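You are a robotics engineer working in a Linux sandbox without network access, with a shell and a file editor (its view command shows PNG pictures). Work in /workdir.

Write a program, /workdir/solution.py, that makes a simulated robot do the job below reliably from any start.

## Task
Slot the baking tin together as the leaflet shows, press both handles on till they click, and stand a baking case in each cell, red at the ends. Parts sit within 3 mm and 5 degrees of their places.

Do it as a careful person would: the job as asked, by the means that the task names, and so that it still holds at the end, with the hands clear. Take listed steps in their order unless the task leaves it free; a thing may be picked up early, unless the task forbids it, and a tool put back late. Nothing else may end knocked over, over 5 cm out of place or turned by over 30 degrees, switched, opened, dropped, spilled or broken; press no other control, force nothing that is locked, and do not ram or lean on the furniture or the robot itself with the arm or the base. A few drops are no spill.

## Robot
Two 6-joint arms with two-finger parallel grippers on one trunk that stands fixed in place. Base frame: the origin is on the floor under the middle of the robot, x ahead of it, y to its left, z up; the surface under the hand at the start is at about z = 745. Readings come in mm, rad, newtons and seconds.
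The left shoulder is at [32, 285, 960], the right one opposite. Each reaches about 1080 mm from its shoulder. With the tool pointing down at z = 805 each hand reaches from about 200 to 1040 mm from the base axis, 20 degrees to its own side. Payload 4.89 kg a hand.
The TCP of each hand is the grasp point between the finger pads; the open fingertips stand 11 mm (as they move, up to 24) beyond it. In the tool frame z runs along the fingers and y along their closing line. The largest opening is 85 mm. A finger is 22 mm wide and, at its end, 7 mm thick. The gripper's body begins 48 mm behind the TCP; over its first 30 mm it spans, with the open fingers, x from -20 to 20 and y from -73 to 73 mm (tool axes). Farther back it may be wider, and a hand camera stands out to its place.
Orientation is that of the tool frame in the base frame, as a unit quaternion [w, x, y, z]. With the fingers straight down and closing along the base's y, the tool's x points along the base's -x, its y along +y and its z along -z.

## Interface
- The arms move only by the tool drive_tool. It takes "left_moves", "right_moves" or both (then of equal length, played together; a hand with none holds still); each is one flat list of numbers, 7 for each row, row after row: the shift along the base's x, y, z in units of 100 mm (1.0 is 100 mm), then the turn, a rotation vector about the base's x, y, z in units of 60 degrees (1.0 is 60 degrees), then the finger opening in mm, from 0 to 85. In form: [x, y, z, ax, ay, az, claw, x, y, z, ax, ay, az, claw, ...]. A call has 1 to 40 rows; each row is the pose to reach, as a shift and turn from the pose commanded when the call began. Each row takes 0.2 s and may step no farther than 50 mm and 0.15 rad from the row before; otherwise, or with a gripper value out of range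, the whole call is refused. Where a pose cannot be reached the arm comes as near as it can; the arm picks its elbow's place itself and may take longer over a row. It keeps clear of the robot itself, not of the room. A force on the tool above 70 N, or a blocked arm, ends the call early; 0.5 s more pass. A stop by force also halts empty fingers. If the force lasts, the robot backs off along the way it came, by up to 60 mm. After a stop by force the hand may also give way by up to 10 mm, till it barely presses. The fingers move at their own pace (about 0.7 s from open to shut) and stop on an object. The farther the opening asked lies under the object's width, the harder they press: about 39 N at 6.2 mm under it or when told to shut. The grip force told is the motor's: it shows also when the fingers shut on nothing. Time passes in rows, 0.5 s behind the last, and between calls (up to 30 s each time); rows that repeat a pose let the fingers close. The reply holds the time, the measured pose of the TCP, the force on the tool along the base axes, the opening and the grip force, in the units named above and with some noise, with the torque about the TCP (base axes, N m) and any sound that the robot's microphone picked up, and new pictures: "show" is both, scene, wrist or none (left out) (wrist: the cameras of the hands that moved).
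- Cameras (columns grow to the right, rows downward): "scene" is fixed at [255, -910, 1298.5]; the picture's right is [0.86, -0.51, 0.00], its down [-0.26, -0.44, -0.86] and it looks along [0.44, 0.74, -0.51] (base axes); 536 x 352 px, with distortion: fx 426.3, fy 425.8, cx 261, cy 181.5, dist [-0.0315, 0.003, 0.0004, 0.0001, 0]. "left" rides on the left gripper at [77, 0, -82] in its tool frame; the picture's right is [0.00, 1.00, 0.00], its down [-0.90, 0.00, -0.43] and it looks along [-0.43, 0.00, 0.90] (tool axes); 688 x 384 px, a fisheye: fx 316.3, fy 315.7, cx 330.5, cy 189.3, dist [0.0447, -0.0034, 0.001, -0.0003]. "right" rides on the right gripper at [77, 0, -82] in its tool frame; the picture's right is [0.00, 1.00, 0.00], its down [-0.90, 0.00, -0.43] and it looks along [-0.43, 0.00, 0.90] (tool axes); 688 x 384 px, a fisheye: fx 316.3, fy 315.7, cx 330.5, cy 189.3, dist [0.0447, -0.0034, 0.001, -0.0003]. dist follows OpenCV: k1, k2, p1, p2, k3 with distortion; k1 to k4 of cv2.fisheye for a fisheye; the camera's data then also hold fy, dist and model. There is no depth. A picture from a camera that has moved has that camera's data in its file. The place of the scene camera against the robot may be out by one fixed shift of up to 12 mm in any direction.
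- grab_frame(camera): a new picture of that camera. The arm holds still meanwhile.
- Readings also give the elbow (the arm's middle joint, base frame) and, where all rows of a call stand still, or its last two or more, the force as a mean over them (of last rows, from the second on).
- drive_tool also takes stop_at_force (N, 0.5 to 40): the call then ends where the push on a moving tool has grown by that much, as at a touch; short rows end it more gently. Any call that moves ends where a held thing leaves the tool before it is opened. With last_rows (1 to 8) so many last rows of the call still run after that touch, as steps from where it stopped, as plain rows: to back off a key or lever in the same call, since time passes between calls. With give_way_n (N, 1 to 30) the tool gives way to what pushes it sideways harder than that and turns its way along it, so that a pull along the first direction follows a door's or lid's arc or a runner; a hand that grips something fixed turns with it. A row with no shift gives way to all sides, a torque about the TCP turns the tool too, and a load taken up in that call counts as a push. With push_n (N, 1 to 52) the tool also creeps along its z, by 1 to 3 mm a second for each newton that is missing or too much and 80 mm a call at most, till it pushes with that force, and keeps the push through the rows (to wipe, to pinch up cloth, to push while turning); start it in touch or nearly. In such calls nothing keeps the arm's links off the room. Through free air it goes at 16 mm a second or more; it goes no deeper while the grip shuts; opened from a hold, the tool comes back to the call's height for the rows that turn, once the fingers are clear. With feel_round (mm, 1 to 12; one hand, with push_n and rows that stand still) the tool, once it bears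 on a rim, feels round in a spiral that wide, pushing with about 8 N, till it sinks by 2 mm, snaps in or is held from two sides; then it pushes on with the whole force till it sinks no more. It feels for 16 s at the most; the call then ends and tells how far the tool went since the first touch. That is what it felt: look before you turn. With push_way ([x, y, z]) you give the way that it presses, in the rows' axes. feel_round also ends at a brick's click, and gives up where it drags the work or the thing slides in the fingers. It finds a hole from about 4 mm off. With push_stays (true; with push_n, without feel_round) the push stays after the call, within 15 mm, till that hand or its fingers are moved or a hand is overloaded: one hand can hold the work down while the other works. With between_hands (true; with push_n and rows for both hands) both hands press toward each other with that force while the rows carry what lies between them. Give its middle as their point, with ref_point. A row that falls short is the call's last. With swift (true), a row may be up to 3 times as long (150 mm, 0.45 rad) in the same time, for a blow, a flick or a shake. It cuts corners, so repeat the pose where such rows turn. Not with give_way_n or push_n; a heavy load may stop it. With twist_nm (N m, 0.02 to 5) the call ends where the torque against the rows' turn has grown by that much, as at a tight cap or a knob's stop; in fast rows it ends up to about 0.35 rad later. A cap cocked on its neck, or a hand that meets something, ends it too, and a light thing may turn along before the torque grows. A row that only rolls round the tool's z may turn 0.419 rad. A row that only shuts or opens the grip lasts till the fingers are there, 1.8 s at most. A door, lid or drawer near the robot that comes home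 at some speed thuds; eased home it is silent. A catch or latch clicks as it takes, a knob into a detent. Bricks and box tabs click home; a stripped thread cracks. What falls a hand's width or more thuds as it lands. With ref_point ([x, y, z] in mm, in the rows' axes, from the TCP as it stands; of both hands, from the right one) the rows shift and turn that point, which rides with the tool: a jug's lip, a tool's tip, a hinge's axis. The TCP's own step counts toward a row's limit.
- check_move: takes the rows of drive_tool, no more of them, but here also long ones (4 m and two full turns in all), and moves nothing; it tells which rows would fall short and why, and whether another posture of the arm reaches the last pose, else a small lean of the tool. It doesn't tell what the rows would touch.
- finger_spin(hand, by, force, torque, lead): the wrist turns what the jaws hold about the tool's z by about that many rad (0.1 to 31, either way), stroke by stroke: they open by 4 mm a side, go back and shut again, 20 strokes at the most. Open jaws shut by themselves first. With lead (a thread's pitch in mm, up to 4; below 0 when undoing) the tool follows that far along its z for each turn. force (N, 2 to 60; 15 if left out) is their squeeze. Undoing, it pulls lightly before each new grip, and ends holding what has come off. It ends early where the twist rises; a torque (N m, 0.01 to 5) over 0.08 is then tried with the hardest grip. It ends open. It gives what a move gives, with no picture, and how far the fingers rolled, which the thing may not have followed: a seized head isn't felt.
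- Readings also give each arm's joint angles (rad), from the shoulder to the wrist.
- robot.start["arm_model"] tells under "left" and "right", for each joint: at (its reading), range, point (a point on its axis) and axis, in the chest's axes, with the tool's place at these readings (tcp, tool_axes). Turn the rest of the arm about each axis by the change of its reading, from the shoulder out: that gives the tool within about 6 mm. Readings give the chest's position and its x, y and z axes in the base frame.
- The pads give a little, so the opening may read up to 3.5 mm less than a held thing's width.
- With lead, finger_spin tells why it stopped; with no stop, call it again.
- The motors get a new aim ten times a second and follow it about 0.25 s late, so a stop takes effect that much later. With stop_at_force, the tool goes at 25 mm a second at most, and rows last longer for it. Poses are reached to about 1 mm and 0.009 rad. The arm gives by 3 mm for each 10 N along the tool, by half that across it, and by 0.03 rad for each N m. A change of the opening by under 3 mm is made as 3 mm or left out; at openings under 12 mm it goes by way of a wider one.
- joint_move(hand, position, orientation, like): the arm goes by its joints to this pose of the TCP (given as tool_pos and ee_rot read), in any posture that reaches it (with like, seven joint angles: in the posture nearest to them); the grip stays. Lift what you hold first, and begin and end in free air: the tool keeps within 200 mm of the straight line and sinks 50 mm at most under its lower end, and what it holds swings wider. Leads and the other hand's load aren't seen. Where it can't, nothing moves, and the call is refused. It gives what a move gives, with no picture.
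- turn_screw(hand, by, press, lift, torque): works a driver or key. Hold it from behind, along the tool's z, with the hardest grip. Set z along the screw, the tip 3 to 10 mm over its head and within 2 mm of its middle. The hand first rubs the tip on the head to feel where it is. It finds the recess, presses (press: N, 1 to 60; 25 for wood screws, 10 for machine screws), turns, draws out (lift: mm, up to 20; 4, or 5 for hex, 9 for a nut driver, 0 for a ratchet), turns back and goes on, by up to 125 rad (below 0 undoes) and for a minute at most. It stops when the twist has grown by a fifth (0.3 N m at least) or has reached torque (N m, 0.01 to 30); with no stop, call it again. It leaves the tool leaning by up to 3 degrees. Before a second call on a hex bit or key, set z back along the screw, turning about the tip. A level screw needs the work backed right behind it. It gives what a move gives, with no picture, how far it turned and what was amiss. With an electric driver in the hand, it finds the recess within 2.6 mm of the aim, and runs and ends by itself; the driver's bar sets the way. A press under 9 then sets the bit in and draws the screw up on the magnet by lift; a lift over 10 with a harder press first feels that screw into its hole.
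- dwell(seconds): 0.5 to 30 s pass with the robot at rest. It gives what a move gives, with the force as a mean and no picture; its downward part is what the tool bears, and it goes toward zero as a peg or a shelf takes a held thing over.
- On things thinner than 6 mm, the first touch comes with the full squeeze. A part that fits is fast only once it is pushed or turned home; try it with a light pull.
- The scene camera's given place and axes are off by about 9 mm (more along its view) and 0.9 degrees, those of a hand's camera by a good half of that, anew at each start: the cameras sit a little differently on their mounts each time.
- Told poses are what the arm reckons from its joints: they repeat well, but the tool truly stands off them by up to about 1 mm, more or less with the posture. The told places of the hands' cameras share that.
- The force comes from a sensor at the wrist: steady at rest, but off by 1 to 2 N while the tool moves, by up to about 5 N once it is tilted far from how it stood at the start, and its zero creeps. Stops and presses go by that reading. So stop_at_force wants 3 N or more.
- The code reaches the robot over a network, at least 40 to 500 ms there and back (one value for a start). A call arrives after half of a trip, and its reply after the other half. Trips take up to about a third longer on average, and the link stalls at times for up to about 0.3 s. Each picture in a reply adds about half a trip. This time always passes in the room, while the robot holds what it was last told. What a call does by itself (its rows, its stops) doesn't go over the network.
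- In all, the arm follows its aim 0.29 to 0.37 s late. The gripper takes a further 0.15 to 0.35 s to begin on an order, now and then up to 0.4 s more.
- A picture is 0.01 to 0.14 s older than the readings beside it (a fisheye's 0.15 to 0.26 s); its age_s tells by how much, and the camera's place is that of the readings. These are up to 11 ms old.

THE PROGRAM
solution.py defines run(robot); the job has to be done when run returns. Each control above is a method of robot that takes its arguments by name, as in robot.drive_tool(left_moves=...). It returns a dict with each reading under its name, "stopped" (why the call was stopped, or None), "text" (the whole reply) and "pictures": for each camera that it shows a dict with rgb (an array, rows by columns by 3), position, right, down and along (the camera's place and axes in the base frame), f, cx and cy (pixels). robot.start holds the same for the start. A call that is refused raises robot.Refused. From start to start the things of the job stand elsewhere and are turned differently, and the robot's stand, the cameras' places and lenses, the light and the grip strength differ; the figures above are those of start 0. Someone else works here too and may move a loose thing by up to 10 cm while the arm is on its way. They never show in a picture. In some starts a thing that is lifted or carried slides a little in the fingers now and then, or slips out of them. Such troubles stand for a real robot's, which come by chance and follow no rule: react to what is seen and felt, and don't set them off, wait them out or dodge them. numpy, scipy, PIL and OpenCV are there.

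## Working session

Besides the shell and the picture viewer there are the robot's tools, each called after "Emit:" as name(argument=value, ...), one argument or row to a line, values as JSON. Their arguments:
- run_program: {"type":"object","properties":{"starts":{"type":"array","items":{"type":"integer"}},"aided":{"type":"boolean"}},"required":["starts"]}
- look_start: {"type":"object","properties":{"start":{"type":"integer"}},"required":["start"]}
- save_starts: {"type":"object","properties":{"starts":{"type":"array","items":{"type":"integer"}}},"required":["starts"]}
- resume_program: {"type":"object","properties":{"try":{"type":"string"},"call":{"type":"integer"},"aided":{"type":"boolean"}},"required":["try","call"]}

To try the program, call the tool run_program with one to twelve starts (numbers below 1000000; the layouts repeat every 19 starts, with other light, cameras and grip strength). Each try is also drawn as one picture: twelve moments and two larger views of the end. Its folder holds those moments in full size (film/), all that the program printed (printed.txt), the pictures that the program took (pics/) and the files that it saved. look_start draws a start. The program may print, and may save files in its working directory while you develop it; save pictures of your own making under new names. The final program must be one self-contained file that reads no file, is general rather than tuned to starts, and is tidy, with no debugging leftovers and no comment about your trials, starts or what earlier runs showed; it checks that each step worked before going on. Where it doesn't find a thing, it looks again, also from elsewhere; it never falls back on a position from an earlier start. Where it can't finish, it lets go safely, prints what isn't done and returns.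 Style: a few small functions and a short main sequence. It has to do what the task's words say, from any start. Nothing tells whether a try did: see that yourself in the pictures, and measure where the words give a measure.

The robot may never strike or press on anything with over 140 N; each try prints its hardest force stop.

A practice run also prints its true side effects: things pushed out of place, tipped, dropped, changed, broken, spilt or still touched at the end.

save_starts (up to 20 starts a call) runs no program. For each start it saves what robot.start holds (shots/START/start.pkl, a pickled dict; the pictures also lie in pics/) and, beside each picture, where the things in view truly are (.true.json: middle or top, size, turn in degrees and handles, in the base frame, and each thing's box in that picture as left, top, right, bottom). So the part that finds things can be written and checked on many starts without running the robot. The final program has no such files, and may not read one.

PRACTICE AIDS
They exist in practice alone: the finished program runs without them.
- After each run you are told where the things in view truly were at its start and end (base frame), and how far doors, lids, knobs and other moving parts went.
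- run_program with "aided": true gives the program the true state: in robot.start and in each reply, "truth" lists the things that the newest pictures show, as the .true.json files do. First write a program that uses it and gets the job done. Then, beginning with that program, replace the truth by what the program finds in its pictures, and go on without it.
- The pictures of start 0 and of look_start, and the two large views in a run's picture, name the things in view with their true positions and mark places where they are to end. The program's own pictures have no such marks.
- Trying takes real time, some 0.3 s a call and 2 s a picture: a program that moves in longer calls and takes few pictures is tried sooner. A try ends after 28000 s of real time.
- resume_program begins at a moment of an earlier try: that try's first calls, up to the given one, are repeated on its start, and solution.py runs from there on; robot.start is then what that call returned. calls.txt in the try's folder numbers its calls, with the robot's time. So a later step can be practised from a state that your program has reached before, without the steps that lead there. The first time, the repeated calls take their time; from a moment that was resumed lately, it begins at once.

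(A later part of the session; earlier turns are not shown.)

View /workdir/runs/018_start20/film.png

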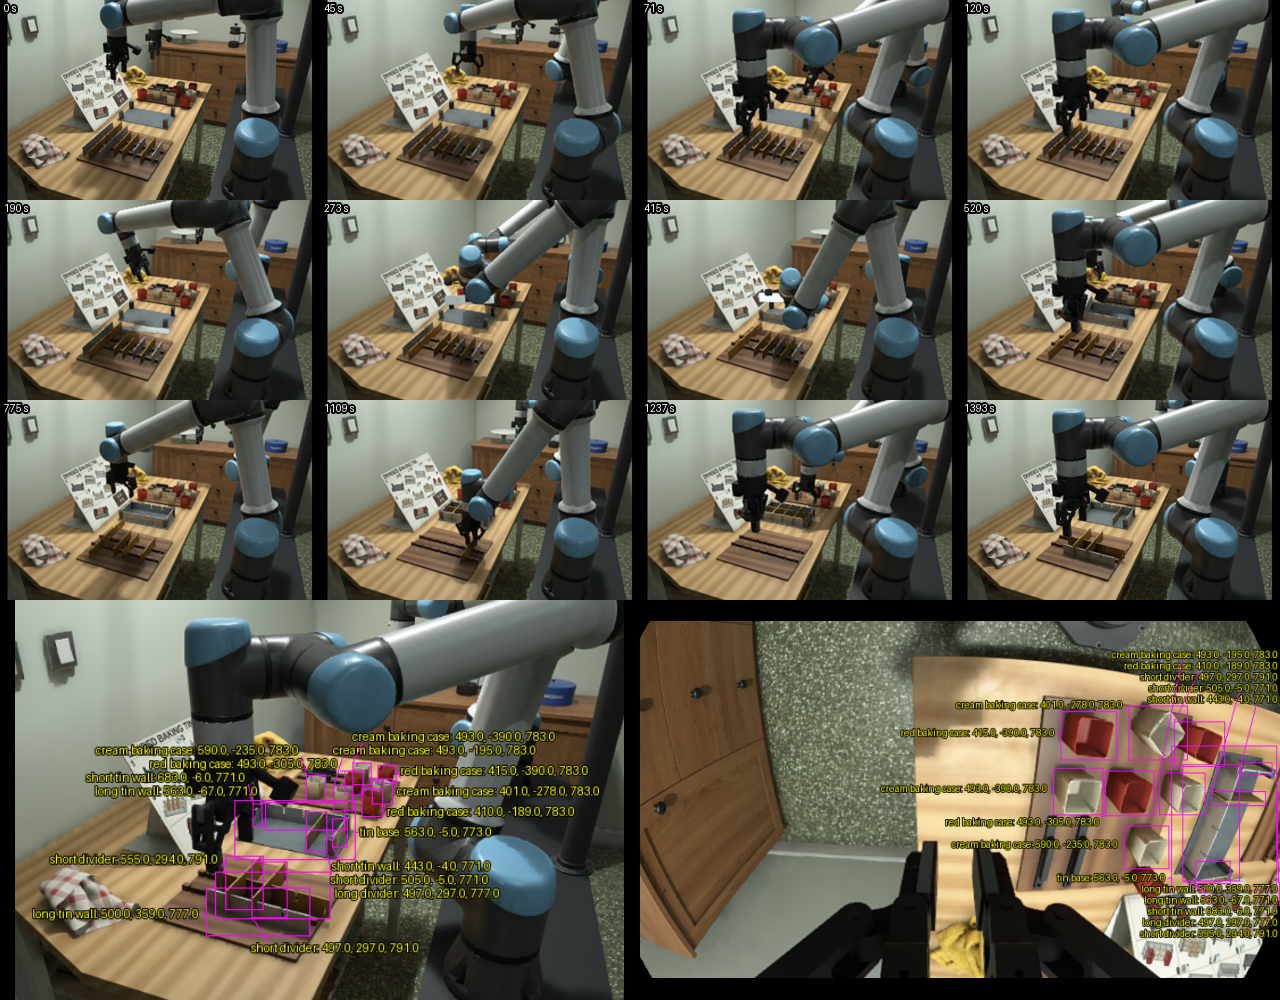

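```bash
cd /workdir; cat > tmp/m4.py <<'E'
import glob,re,numpy as np
rows=[]
for f in sorted(glob.glob('runs/01[0278]*/notes.txt')):
    name=None
    for l in open(f):
        m=re.match(r'\s*\d+ (long|short|cream|red|handle)( wall| divider| baking case)? \[',l)
        if m: name=m.group(1)+(m.group(2) or '')
        if 'lowered' in l or 'pushed' in l: low=l.split()[2]
        if 'seated' in l:
            v=[float(x) for x in re.findall(r'-?\d+\.?\d*(?:e-?\d+)?',l[l.index('['):])]
            rows.append((f.split('/')[1],int(l.split()[0]),name,v,low))
P=[r for r in rows if 'case' not in r[2]]; C=[r for r in rows if 'case' in r[2]]
A=np.array([r[3] for r in P]); print(len(P),'plates z pct',np.percentile(A[:,2],[0,1,5,50,95,99,100]),'share',np.percentile(A[:,6],[0,1,5,50]),'tin',np.percentile(A[:,7],[0,1,5,50]))
for r in P:
    if abs(r[3][2])>1.5 or r[3][6]<0.6 or abs(r[3][1])>1.5: print(r)
A=np.array([r[3] for r in C]); print(len(C),'cases',np.percentile(np.hypot(A[:,0],A[:,1]),[50,90,95,99,100]),'share',np.percentile(A[:,6],[0,1,5,50]))
for r in C:
    if np.hypot(*r[3][:2])>1.9 or r[3][6]<0.45: print(r)
E
python3 tmp/m4.py; echo; cut -c1-175 runs/018_start23/notes.txt | grep -v "  seen" | sed -n '/short wall \[/,$p' | grep -v "  trail\|  fallen" | head -60
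```

```text
195 plates z pct [-2.43   -1.6238 -1.254  -0.37    0.715   1.3164  6.58  ] share [0.34   0.6246 0.687  0.8   ] tin [0.47   0.5788 0.657  0.75  ]
('010_start14', 214, 'long divider', [-0.47, 0.43, -1.84, 0.0, 0.0, -0.01, 0.73, 0.69], '0.0')
('010_start5', 191, 'short wall', [2.61, -3.21, 3.61, 0.0, 0.0, -4.56, 0.34, 0.73], '12.39')
('017_start14', 89, 'long wall', [-0.05, -0.05, -2.43, 0.0, 0.0, 0.17, 0.63, 0.6], '0.02')
('018_start20', 412, 'short divider', [0.81, -1.36, 6.58, 0.0, 0.0, -0.0, 0.54, 0.8], '1.08')
('018_start29', 245, 'short divider', [-0.12, -0.16, -1.61, 0.0, 0.0, 0.12, 0.84, 0.76], '-0.24')
232 cases [0.9096426  1.73879535 2.20034198 2.88596359 4.28654873] share [0.45   0.4831 0.51   0.65  ]
('010_start1', 464, 'cream baking case', [-1.88, -0.4, 0.0, 0.0, 0.0, 0.36, 0.51, 0.58], '-1.78')
('010_start1', 709, 'cream baking case', [-2.37, -0.67, 0.0, 0.0, 0.0, -0.55, 0.49, 0.5], '0.11')
('010_start1', 823, 'red baking case', [-1.14, -1.96, 0.0, 0.0, 0.0, 0.33, 0.7, 0.51], '0.21')
('010_start1', 867, 'red baking case', [-0.5, 2.16, 0.0, 0.0, 0.0, -0.29, 0.63, 0.55], '-3.39')
('010_start4', 643, 'red baking case', [2.09, 0.09, 0.0, 0.0, 0.0, 0.14, 0.68, 0.66], '-3.87')
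('010_start4', 668, 'red baking case', [-3.88, -0.56, 0.0, 0.0, 0.0, 0.7, 0.7, 0.66], '-1.21')
('010_start4', 718, 'cream baking case', [-0.74, -2.67, 0.0, 0.0, 0.0, -0.26, 0.71, 0.66], '-0.09')
('010_start4', 753, 'cream baking case', [3.77, 2.04, 0.0, 0.0, 0.0, 0.51, 0.64, 0.63], '0.37')
('010_start4', 800, 'cream baking case', [0.21, -2.21, 0.0, 0.0, 0.0, -0.26, 0.66, 0.64], '0.04')
('010_start4', 829, 'cream baking case', [-0.13, 2.01, 0.0, 0.0, 0.0, -0.74, 0.69, 0.66], '0.25')
('010_start4', 854, 'cream baking case', [1.78, -1.27, 0.0, 0.0, 0.0, 0.1, 0.61, 0.66], '-2.13')
('010_start5', 608, 'red baking case', [2.42, -0.2, 0.0, 0.0, 0.0, -0.04, 0.67, 0.62], '-2.21')
('010_start5', 765, 'cream baking case', [-0.94, -2.08, 0.0, 0.0, 0.0, -0.55, 0.62, 0.62], '-3.4')
('010_start5', 877, 'cream baking case', [-0.9, 2.56, 0.0, 0.0, 0.0, -0.84, 0.69, 0.66], '-0.2')
('010_start5', 914, 'red baking case', [-1.51, -2.52, 0.0, 0.0, 0.0, -1.81, 0.69, 0.65], '0.21')
('017_start14', 516, 'cream baking case', [-0.43, -2.06, 0.0, 0.0, 0.0, 0.6, 0.66, 0.64], '-0.09')
('017_start9', 506, 'cream baking case', [-1.65, 0.97, 0.0, 0.0, 0.0, 0.26, 0.49, 0.58], '-0.19')
('018_start29', 324, 'cream baking case', [1.99, -0.35, 0.0, 0.0, 0.0, 0.11, 0.52, 0.75], '-0.09')
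('018_start29', 487, 'cream baking case', [2.01, -1.44, 0.0, 0.0, 0.0, -0.18, 0.55, 0.61], '-2.3')

182 short wall [-120.    0.    4.] 574.8
188   close short wall (576.5 295.0 754.7 y90.0 l0.0) 0.73
188   cost 4.5 left 12.59
190   pick (576.5 295.0 754.7 y90.0 l0.0) again (576.8 295.2 754.7 y90.0 l0.0) 0.7 top [-0.    0.   47.95] 90
194   grip 0.63 2.8 34.2 [-0.7, 0.3, 0.6]
196 TROUBLE FORCED drop [ 608.3 -120.4  880.7]
196 short wall [-120.    0.    4.] 614.1
206   cost 41.7 right 4.11
208   pick (620.9 -129.2 751.7 y7.2 l94.6) again (621.0 -129.1 751.7 y6.9 l94.6) 0.9 side [27.59 20.05 21.61] 7
211 TROUBLE something is in the way of the fingers at the short wall [ 651.1 -148.9  777.4]
211 short wall [-120.    0.    4.] 688.5
220   cost 42.24 right 4.57
222   pick (620.8 -129.5 751.9 y7.1 l94.6) again (620.9 -129.3 751.9 y7.0 l94.6) 0.89 side [44.09 20.05 21.61] 7
226   grip 1.25 0.0 28.5 [0.0, 0.0, 6.3]
227 TROUBLE the fingers missed the short wall [ 668.1 -146.8  775.8]
227 short wall [-120.    0.    4.] 735.9
236   cost 54.32 right 1.7
239   dragged [  3.01 -29.85] [ 627.5 -181.7  773.3] [0.5, 4.5, 6.4]
239 TROUBLE the short wall had to be slid clear [ 627.5 -181.7  773.3]
239 short wall [-120.    0.    4.] 782.1
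248   cost 48.99 right 2.84
250   pick (625.6 -138.7 750.3 y-0.4 l94.6) again (625.8 -138.4 750.3 y-0.5 l94.6) 0.89 side [27.59 20.05 21.61] 0
254 TROUBLE something is in the way of the fingers at the short wall [ 653.5 -162.2  777.4]
254 short wall [-120.    0.    4.] 824.7
263   cost 47.47 right 3.64
265   pick (625.5 -138.9 750.9 y-0.6 l94.6) again (625.5 -138.5 750.9 y-0.4 l94.6) 0.88 side [44.09 20.05 21.61] -1
268 TROUBLE something is in the way of the fingers at the short wall [ 669.  -162.2  777.6]
268 short wall [-120.    0.    4.] 865.8
277   cost 74.7 right 3.37
280   dragged [ -0.22 -30.  ] [ 625.  -188.4  773.3] [-1.7, 4.9, 9.1]
280 TROUBLE the short wall had to be slid clear [ 625.  -188.4  773.3]
280 short wall [-120.    0.    4.] 912.4
289   cost 45.23 right 3.29
291   pick (624.5 -146.2 750.6 y0.8 l94.6) again (624.5 -146.2 750.6 y1.1 l94.6) 0.89 side [22.09 20.05 21.61] 1
295 TROUBLE something is in the way of the fingers at the short wall [ 646.3 -170.   777.7]
295 short wall [-120.    0.    4.] 955.0
304   cost 48.46 right 3.3
306   pick (624.6 -146.2 750.4 y0.7 l94.6) again (624.8 -145.9 750.4 y1.1 l94.6) 0.88 side [38.59 20.05 21.61] 1
309 TROUBLE something is in the way of the fingers at the short wall [ 663.3 -169.   777.5]
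309 short wall [-120.    0.    4.] 995.9
318   cost 73.58 right 3.56
321   dragged [-20.9  -21.52] [ 605.7 -188.1  772.1] [2.8, 4.6, 7.3]
321 TROUBLE the short wall had to be slid clear [ 605.7 -188.1  772.1]
321 short wall [-120.    0.    4.] 1041.3
330   cost 55.86 right 0.97
332   pick (615.2 -155.0 746.8 y1.9 l88.4) again (615.1 -154.8 746.8 y2.0 l88.4) 0.89 side [21.94 19.86 22.58] 2
336 TROUBLE something is in the way of the fingers at the short wall [ 638.1 -176.4  775.5]
336 short wall [-120.    0.    4.] 1083.9
345   cost 87.45 right -0.11
348   dragged [-20.49 -21.92] [ 596.5 -197.6  771.9] [1.8, 4.4, 7.7]
348 TROUBLE the short wall had to be slid clear [ 596.5 -197.6  771.9]
```

View /workdir/runs/018_start23/film.png

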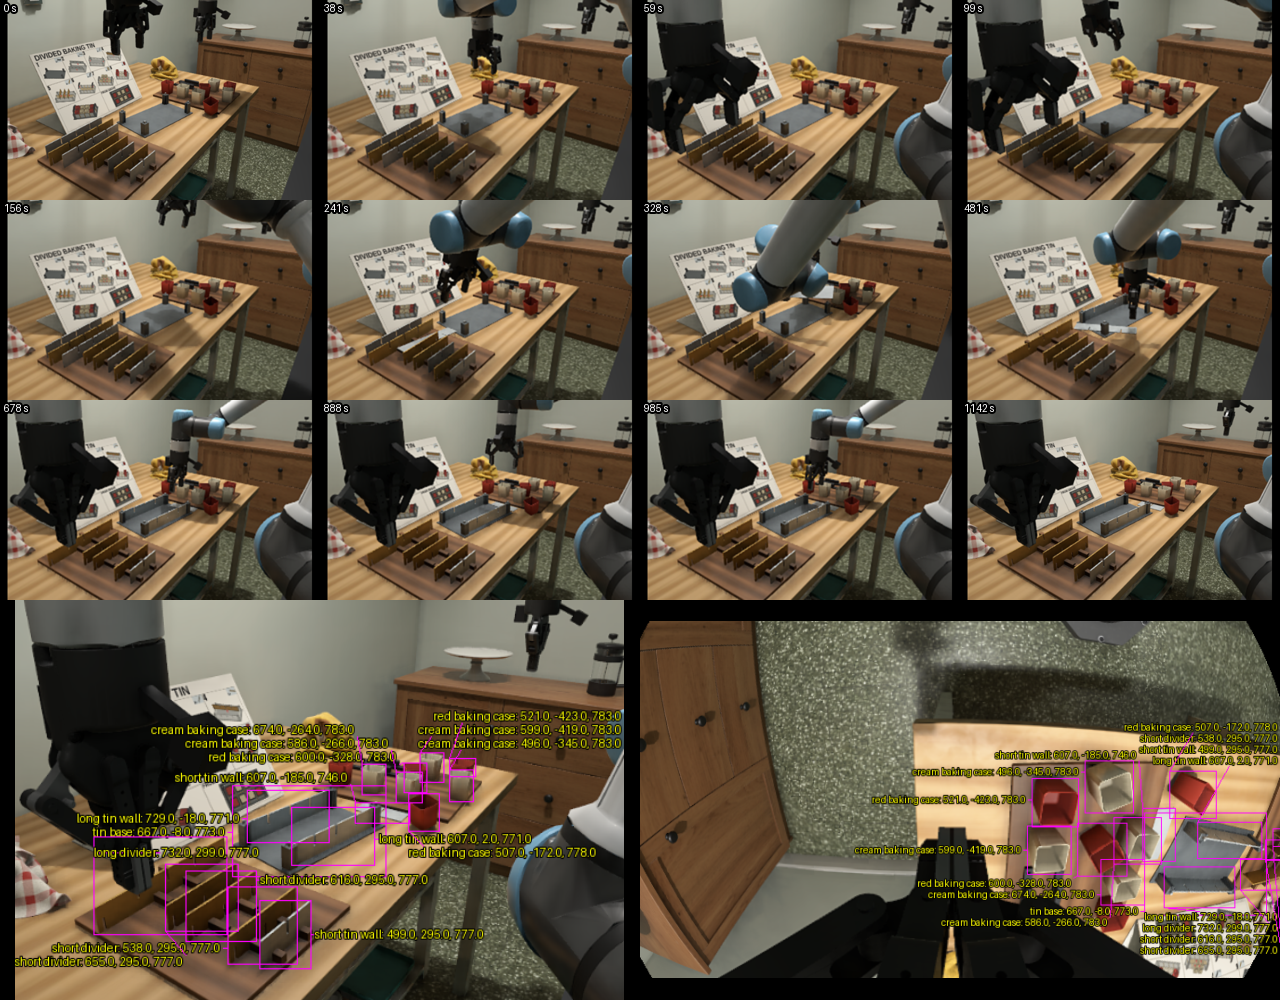

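```bash
cd /workdir; ls; wc -l src/*.py
```

```text
ba.py
basic.py
build.sh
dev.py
devtail.py
geo.py
main1.py
montage.py
pics
runs
shots
solution.py
src
start0
tmp
   74 src/a_head.py
  170 src/b_models.py
  207 src/c_vision.py
  143 src/c_vision2.py
  171 src/d_hands.py
  216 src/e_bench.py
  396 src/f_task.py
 1377 total
```

```bash
cd /workdir; cat src/a_head.py src/b_models.py
```

```text
"""Slot the divided baking tin together, press its handles on and fill its cells.

Every part is found by fitting a model of its edges to pictures from the hand cameras.
Lengths are in mm, poses are 4 x 4 matrices in the base frame unless a name says otherwise.
"""
from contextlib import suppress
from copy import copy
from dataclasses import dataclass, replace
from functools import reduce

import cv2
import numpy as np
from scipy.optimize import least_squares
from scipy.spatial.transform import Rotation

inv, norm = np.linalg.inv, np.linalg.norm


class Trouble(Exception):
    """A step that did not work: what went wrong and, if a part got away, the pose it was last known in."""


class Hopeless(Exception):
    """Trouble that trying again will not mend."""


# ---------------------------------------------------------------- poses

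def shift(x=0.0, y=0.0, z=0.0):
    pose = np.eye(4)
    pose[:3, 3] = x, y, z
    return pose


def turn(axis, degrees):
    pose = np.eye(4)
    pose[:3, :3] = Rotation.from_euler(axis, degrees, degrees=True).as_matrix()
    return pose


def nudged(poses, steps):
    """Poses moved by steps: a shift and a rotation vector about their own origins, in base axes."""
    steps = np.asarray(steps, float)
    out = np.array(np.broadcast_to(poses, steps.shape[:-1] + (4, 4)))
    out[..., :3, :3] = Rotation.from_rotvec(steps[..., 3:]).as_matrix() @ out[..., :3, :3]
    out[..., :3, 3] += steps[..., :3]
    return out


def step_between(a, b):
    """The step that takes pose a to pose b."""
    return np.r_[b[:3, 3] - a[:3, 3], Rotation.from_matrix(b[:3, :3] @ a[:3, :3].T).as_rotvec()]


def carry(pose, points):
    return np.asarray(points, float) @ pose[:3, :3].T + pose[:3, 3]


def heading(pose):
    return np.degrees(np.arctan2(pose[1, 0], pose[0, 0]))


def lean(pose):
    return np.degrees(np.arccos(np.clip(pose[2, 2], -1, 1)))


def upright(pose):
    return shift(*pose[:3, 3]) @ turn("z", heading(pose))


def grid(*axes):
    return np.stack(np.meshgrid(*axes, indexing="ij"), -1).reshape(-1, len(axes)).astype(float)


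# ---------------------------------------------------------------- models of the parts

# edges: rows of a point, a direction, the normals of the two faces that meet there, of which one must
#        face the eye, and of three planes that must all face it (zero where there is no such limit)
# boxes: solid blocks that hide what lies behind them; body: points that show the part's colour
@dataclass(eq=False)
class Model:
    name: str
    colour: str
    edges: np.ndarray
    boxes: np.ndarray
    body: np.ndarray


FLOOR, PLATE_HEIGHT, POST_TOP, PEG_TOP = 3.0, 44.0, 47.0, 56.0
POST_X, POST_Y, PITCH = 120.0, 62.0, 58.0
CASE_WIDTH, CASE_FOOT, CASE_HEIGHT = 47.0, 39.0, 56.0
BAR, GRIP = (142.0, 14.0, 8.0), (79.0, 11.5, 22.6)


def prism(outline, low, high, taper=1.0, spacing=3.0):
    """Edge samples of an anticlockwise outline raised from low (scaled by taper) to high."""
    top = np.c_[outline, np.full(len(outline), high)]
    foot = np.c_[np.multiply(outline, taper), np.full(len(outline), low)]
    sides = np.cross(np.roll(top, -1, 0) - top, top - foot)
    sides /= norm(sides, axis=1, keepdims=True)
    lines = []
    for i in range(len(top)):
        lines += [(top[i - 1], top[i], sides[i - 1], (0, 0, 1)),
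                  (foot[i - 1], foot[i], sides[i - 1], (0, 0, -1)),
                  (foot[i], top[i], sides[i - 1], sides[i])]
    rows = []
    for a, b, one, other in lines:
        count = round(norm(b - a) / spacing)
        rows += [(a + (b - a) * (k + 0.5) / count, (b - a) / norm(b - a), one, other) for k in range(count)]
    return np.pad(np.array(rows, float), ((0, 0), (0, 3), (0, 0)))


def rectangle(x0, x1, y0, y1):
    return np.array([(x0, y0), (x1, y0), (x1, y1), (x0, y1)], float)


def moved_edges(edges, pose):
    out = edges @ pose[:3, :3].T
    out[:, 0] += pose[:3, 3]
    return out


def moved_boxes(boxes, pose):
    """Boxes under a pose that only mirrors them or turns them by right angles."""
    return np.sort(carry(pose, boxes), axis=1)


def base_model():
    """The tin's base; its origin lies on the table under its middle."""
    post = [(114, 56), (114, 50), (118.1, 50), (118.1, 56), (121.9, 56), (121.9, 50), (128, 50),
            (128, 70), (108, 70), (108, 63.9), (114, 63.9), (114, 60.1), (108, 60.1), (108, 56)]
    ring = np.radians(np.arange(0, 360, 45))
    peg = np.c_[POST_X + 3 * np.cos(ring), POST_Y + 3 * np.sin(ring)]
    corner = np.concatenate([prism(post, FLOOR, POST_TOP), prism(peg, PEG_TOP - 1.5, PEG_TOP - 0.5)])
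    blocks = np.array([[(114, 50, 0), (128, 70, POST_TOP)], [(108, 56, 0), (128, 70, POST_TOP)]])
    mirrors = [np.diag([sx, sy, 1, 1]) for sx, sy in grid((-1, 1), (-1, 1))]
    edges = [prism(rectangle(-136, 136, -78, 78), 0, FLOOR)] + [moved_edges(corner, m) for m in mirrors]
    boxes = [[[(-136, -78, 0), (136, 78, FLOOR)]]] + [moved_boxes(blocks, m) for m in mirrors]
    return Model("tin base", "grey", np.concatenate(edges), np.concatenate(boxes),
                 grid(np.linspace(-120, 120, 7), np.linspace(-66, 66, 4), [FLOOR]))


def plate_model(name, colour, length, top_notches, low_notches):
    """An upright plate along x; its origin is the middle of its lower edge."""
    end, high = length / 2, PLATE_HEIGHT
    notch = [(-3.9, 0), (-1.9, 2.5), (-1.9, 22), (1.9, 22), (1.9, 2.5), (3.9, 0)]
    outline = [(-end, 0)] + [(x + u, v) for x in low_notches for u, v in notch] + [(end, 0)]
    outline += [(end, high - 1.5), (end - 1.5, high)]
    outline += [(x - u, high - v) for x in top_notches[::-1] for u, v in notch]
    outline += [(1.5 - end, high), (-end, high - 1.5)]
    return Model(name, colour, moved_edges(prism(outline, -1.5, 1.5), turn("x", 90)),
                 np.array([[(-end, -1.5, 0), (end, 1.5, high)]]),
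                 grid(np.linspace(5 - end, end - 5, 8), [0], (12, 25, 35)))


def handle_model():
    """A handle along x; its origin is the middle of its underside."""
    (length, width, thick), (grip, narrow, high) = BAR, GRIP
    ring = np.radians(np.arange(0, -360, -45))
    edges = [prism(rectangle(-length / 2, length / 2, -width / 2, width / 2), 0, thick),
             prism(rectangle(-grip / 2, grip / 2, -narrow / 2, narrow / 2), thick, high)]
    for y in (-POST_Y, POST_Y):
        hole = prism(np.c_[y + 3.3 * np.cos(ring), 3.3 * np.sin(ring)], 0, thick)
        hole = hole[abs(hole[:, 1, 2]) < 0.5]
        hole[:, 2] = hole[:, 3]
        edges.append(hole)
    boxes = np.array([[(-length / 2, -width / 2, 0), (length / 2, width / 2, thick)],
                      [(-grip / 2, -narrow / 2, 0), (grip / 2, narrow / 2, high)]])
    body = np.r_[grid(np.linspace(-67, 67, 12), (-3, 3), [4]), grid(np.linspace(-36, 36, 8), [0], (12, 18))]
    return Model("handle", "black", np.concatenate(edges), boxes, body)


def case_model(colour):
    """A hollow baking case with rounded corners; its origin is the middle of its foot."""
    half, taper = CASE_WIDTH / 2, CASE_FOOT / CASE_WIDTH
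    quarters = [turn("z", angle) for angle in (0, 90, 180, 270)]
    outline = np.concatenate([carry(q, [(half, half - 3.5, 0), (half - 3.5, half, 0)])[:, :2] for q in quarters])
    outer = prism(outline, 0, CASE_HEIGHT, taper)
    rising = outer[:, 1, 2] > 0.5
    silhouettes = [outer[rising][:, rows] * np.c_[[1, 1, 1, 1, -1, 0, 0]] for rows in ([0, 1, 2, 2, 3, 5, 6], [0, 1, 3, 3, 2, 5, 6])]
    lip = prism(outline * (half - 1.1) / half, CASE_HEIGHT - 1, CASE_HEIGHT)
    floor = prism(outline * (taper - 0.04), 0, 1.2)
    floor = floor[floor[:, 3, 2] > 0.5]
    mouth = rectangle(1 - half, half - 1, 1 - half, half - 1)
    rays = np.c_[mouth, np.full(4, CASE_HEIGHT)] - floor[:, :1]
    floor[:, 2:] = np.cross(rays, np.roll(rays, -1, 1))[:, [0, 0, 1, 2, 3]]
    body = np.r_[grid((-15, 0, 15), (-15, 0, 15), [5]), grid((-19, 0, 19), (-19, 0, 19), (28, 52))]
    return Model(colour + " baking case", colour, np.concatenate([outer[~rising], *silhouettes, lip[lip[:, 3, 2] > 0.5], floor]),
                 np.array([[(-19, -19, 1), (19, 19, 52)]], float), body)


def fingers_model():
    """The two pads of an open gripper, in the tool frame."""
    outline = [(-10.8, -26.4), (10.8, -26.4), (10.8, 7.5), (8.3, 10.8), (-8.3, 10.8), (-10.8, 7.5)]
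    pad = moved_edges(prism(outline, 42.65, 49.4, spacing=1.5), turn("x", 90))
    pad = pad[(pad[:, 0, 0] < 10.7) | (pad[:, 0, 2] < 7.4)]
    return Model("fingers", "black", np.concatenate([pad, moved_edges(pad, np.diag([1, -1, 1, 1]))]),
                 np.zeros((0, 2, 3)), grid((-6, 6), (-43, 43), (-20, -8, 4)))


def joined(model, part, place):
    """The model with a part fixed to it."""
    return replace(model, edges=np.concatenate([model.edges, moved_edges(part.edges, place)]),
                   boxes=np.concatenate([model.boxes, moved_boxes(part.boxes, place)]))


FINGERS, BASE, HANDLE = fingers_model(), base_model(), handle_model()
CREAM_CASE, RED_CASE = case_model("cream"), case_model("red")
CROSSINGS = (-PITCH, 0, PITCH)
LONG_WALL = plate_model("long wall", "grey", 226, CROSSINGS, ())
SHORT_WALL = plate_model("short wall", "grey", 110, (0,), ())
LONG_DIVIDER = plate_model("long divider", "gold", 260, CROSSINGS, (-POST_X, POST_X))
SHORT_DIVIDER = plate_model("short divider", "gold", 144, (), (-POST_Y, 0, POST_Y))


PLATES, CASES = (LONG_WALL, SHORT_WALL, LONG_DIVIDER, SHORT_DIVIDER), (CREAM_CASE, RED_CASE)

SEAT, ACROSS = 4.0, turn("z", 90)
STEPS = ([(LONG_WALL, shift(0, y, SEAT)) for y in (-POST_Y, POST_Y)]
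         + [(SHORT_WALL, shift(x, 0, SEAT) @ ACROSS) for x in (-POST_X, POST_X)]
         + [(LONG_DIVIDER, shift(0, 0, SEAT))]
         + [(SHORT_DIVIDER, shift(x, 0, SEAT) @ ACROSS) for x in CROSSINGS]
         + [(HANDLE, shift(x, 0, SEAT + PLATE_HEIGHT) @ ACROSS) for x in (-POST_X, POST_X)]
         + [(CREAM_CASE, shift(x, y, SEAT)) for x, y in grid((-29, 29), (-31, 31))]
         + [(RED_CASE, shift(x, y, SEAT)) for x, y in grid((-87, 87), (-31, 31))])


RACK = (314.0, 270.0)
RACK_TOPS = np.concatenate([grid(range(-156, 157, 4), range(-135, 136, 5), [0]),
                            grid(range(-156, 157, 4), (-34, -29, -24, 24, 29, 34), (7, 14))])    # its board and rails
FLOOR_TOP = grid(range(-136, 137, 4), range(-78, 79, 4), [SEAT])


def twins(model):
    """The turns that leave a part looking the same."""
    return [turn("z", angle) for angle in range(0, 360, 90 if model in CASES else 180)]


def middle(model, pose):
    return carry(pose, model.boxes[0].mean(0))


def lowest(model, pose):
    return carry(pose, model.edges[:, 0])[:, 2].min()
```

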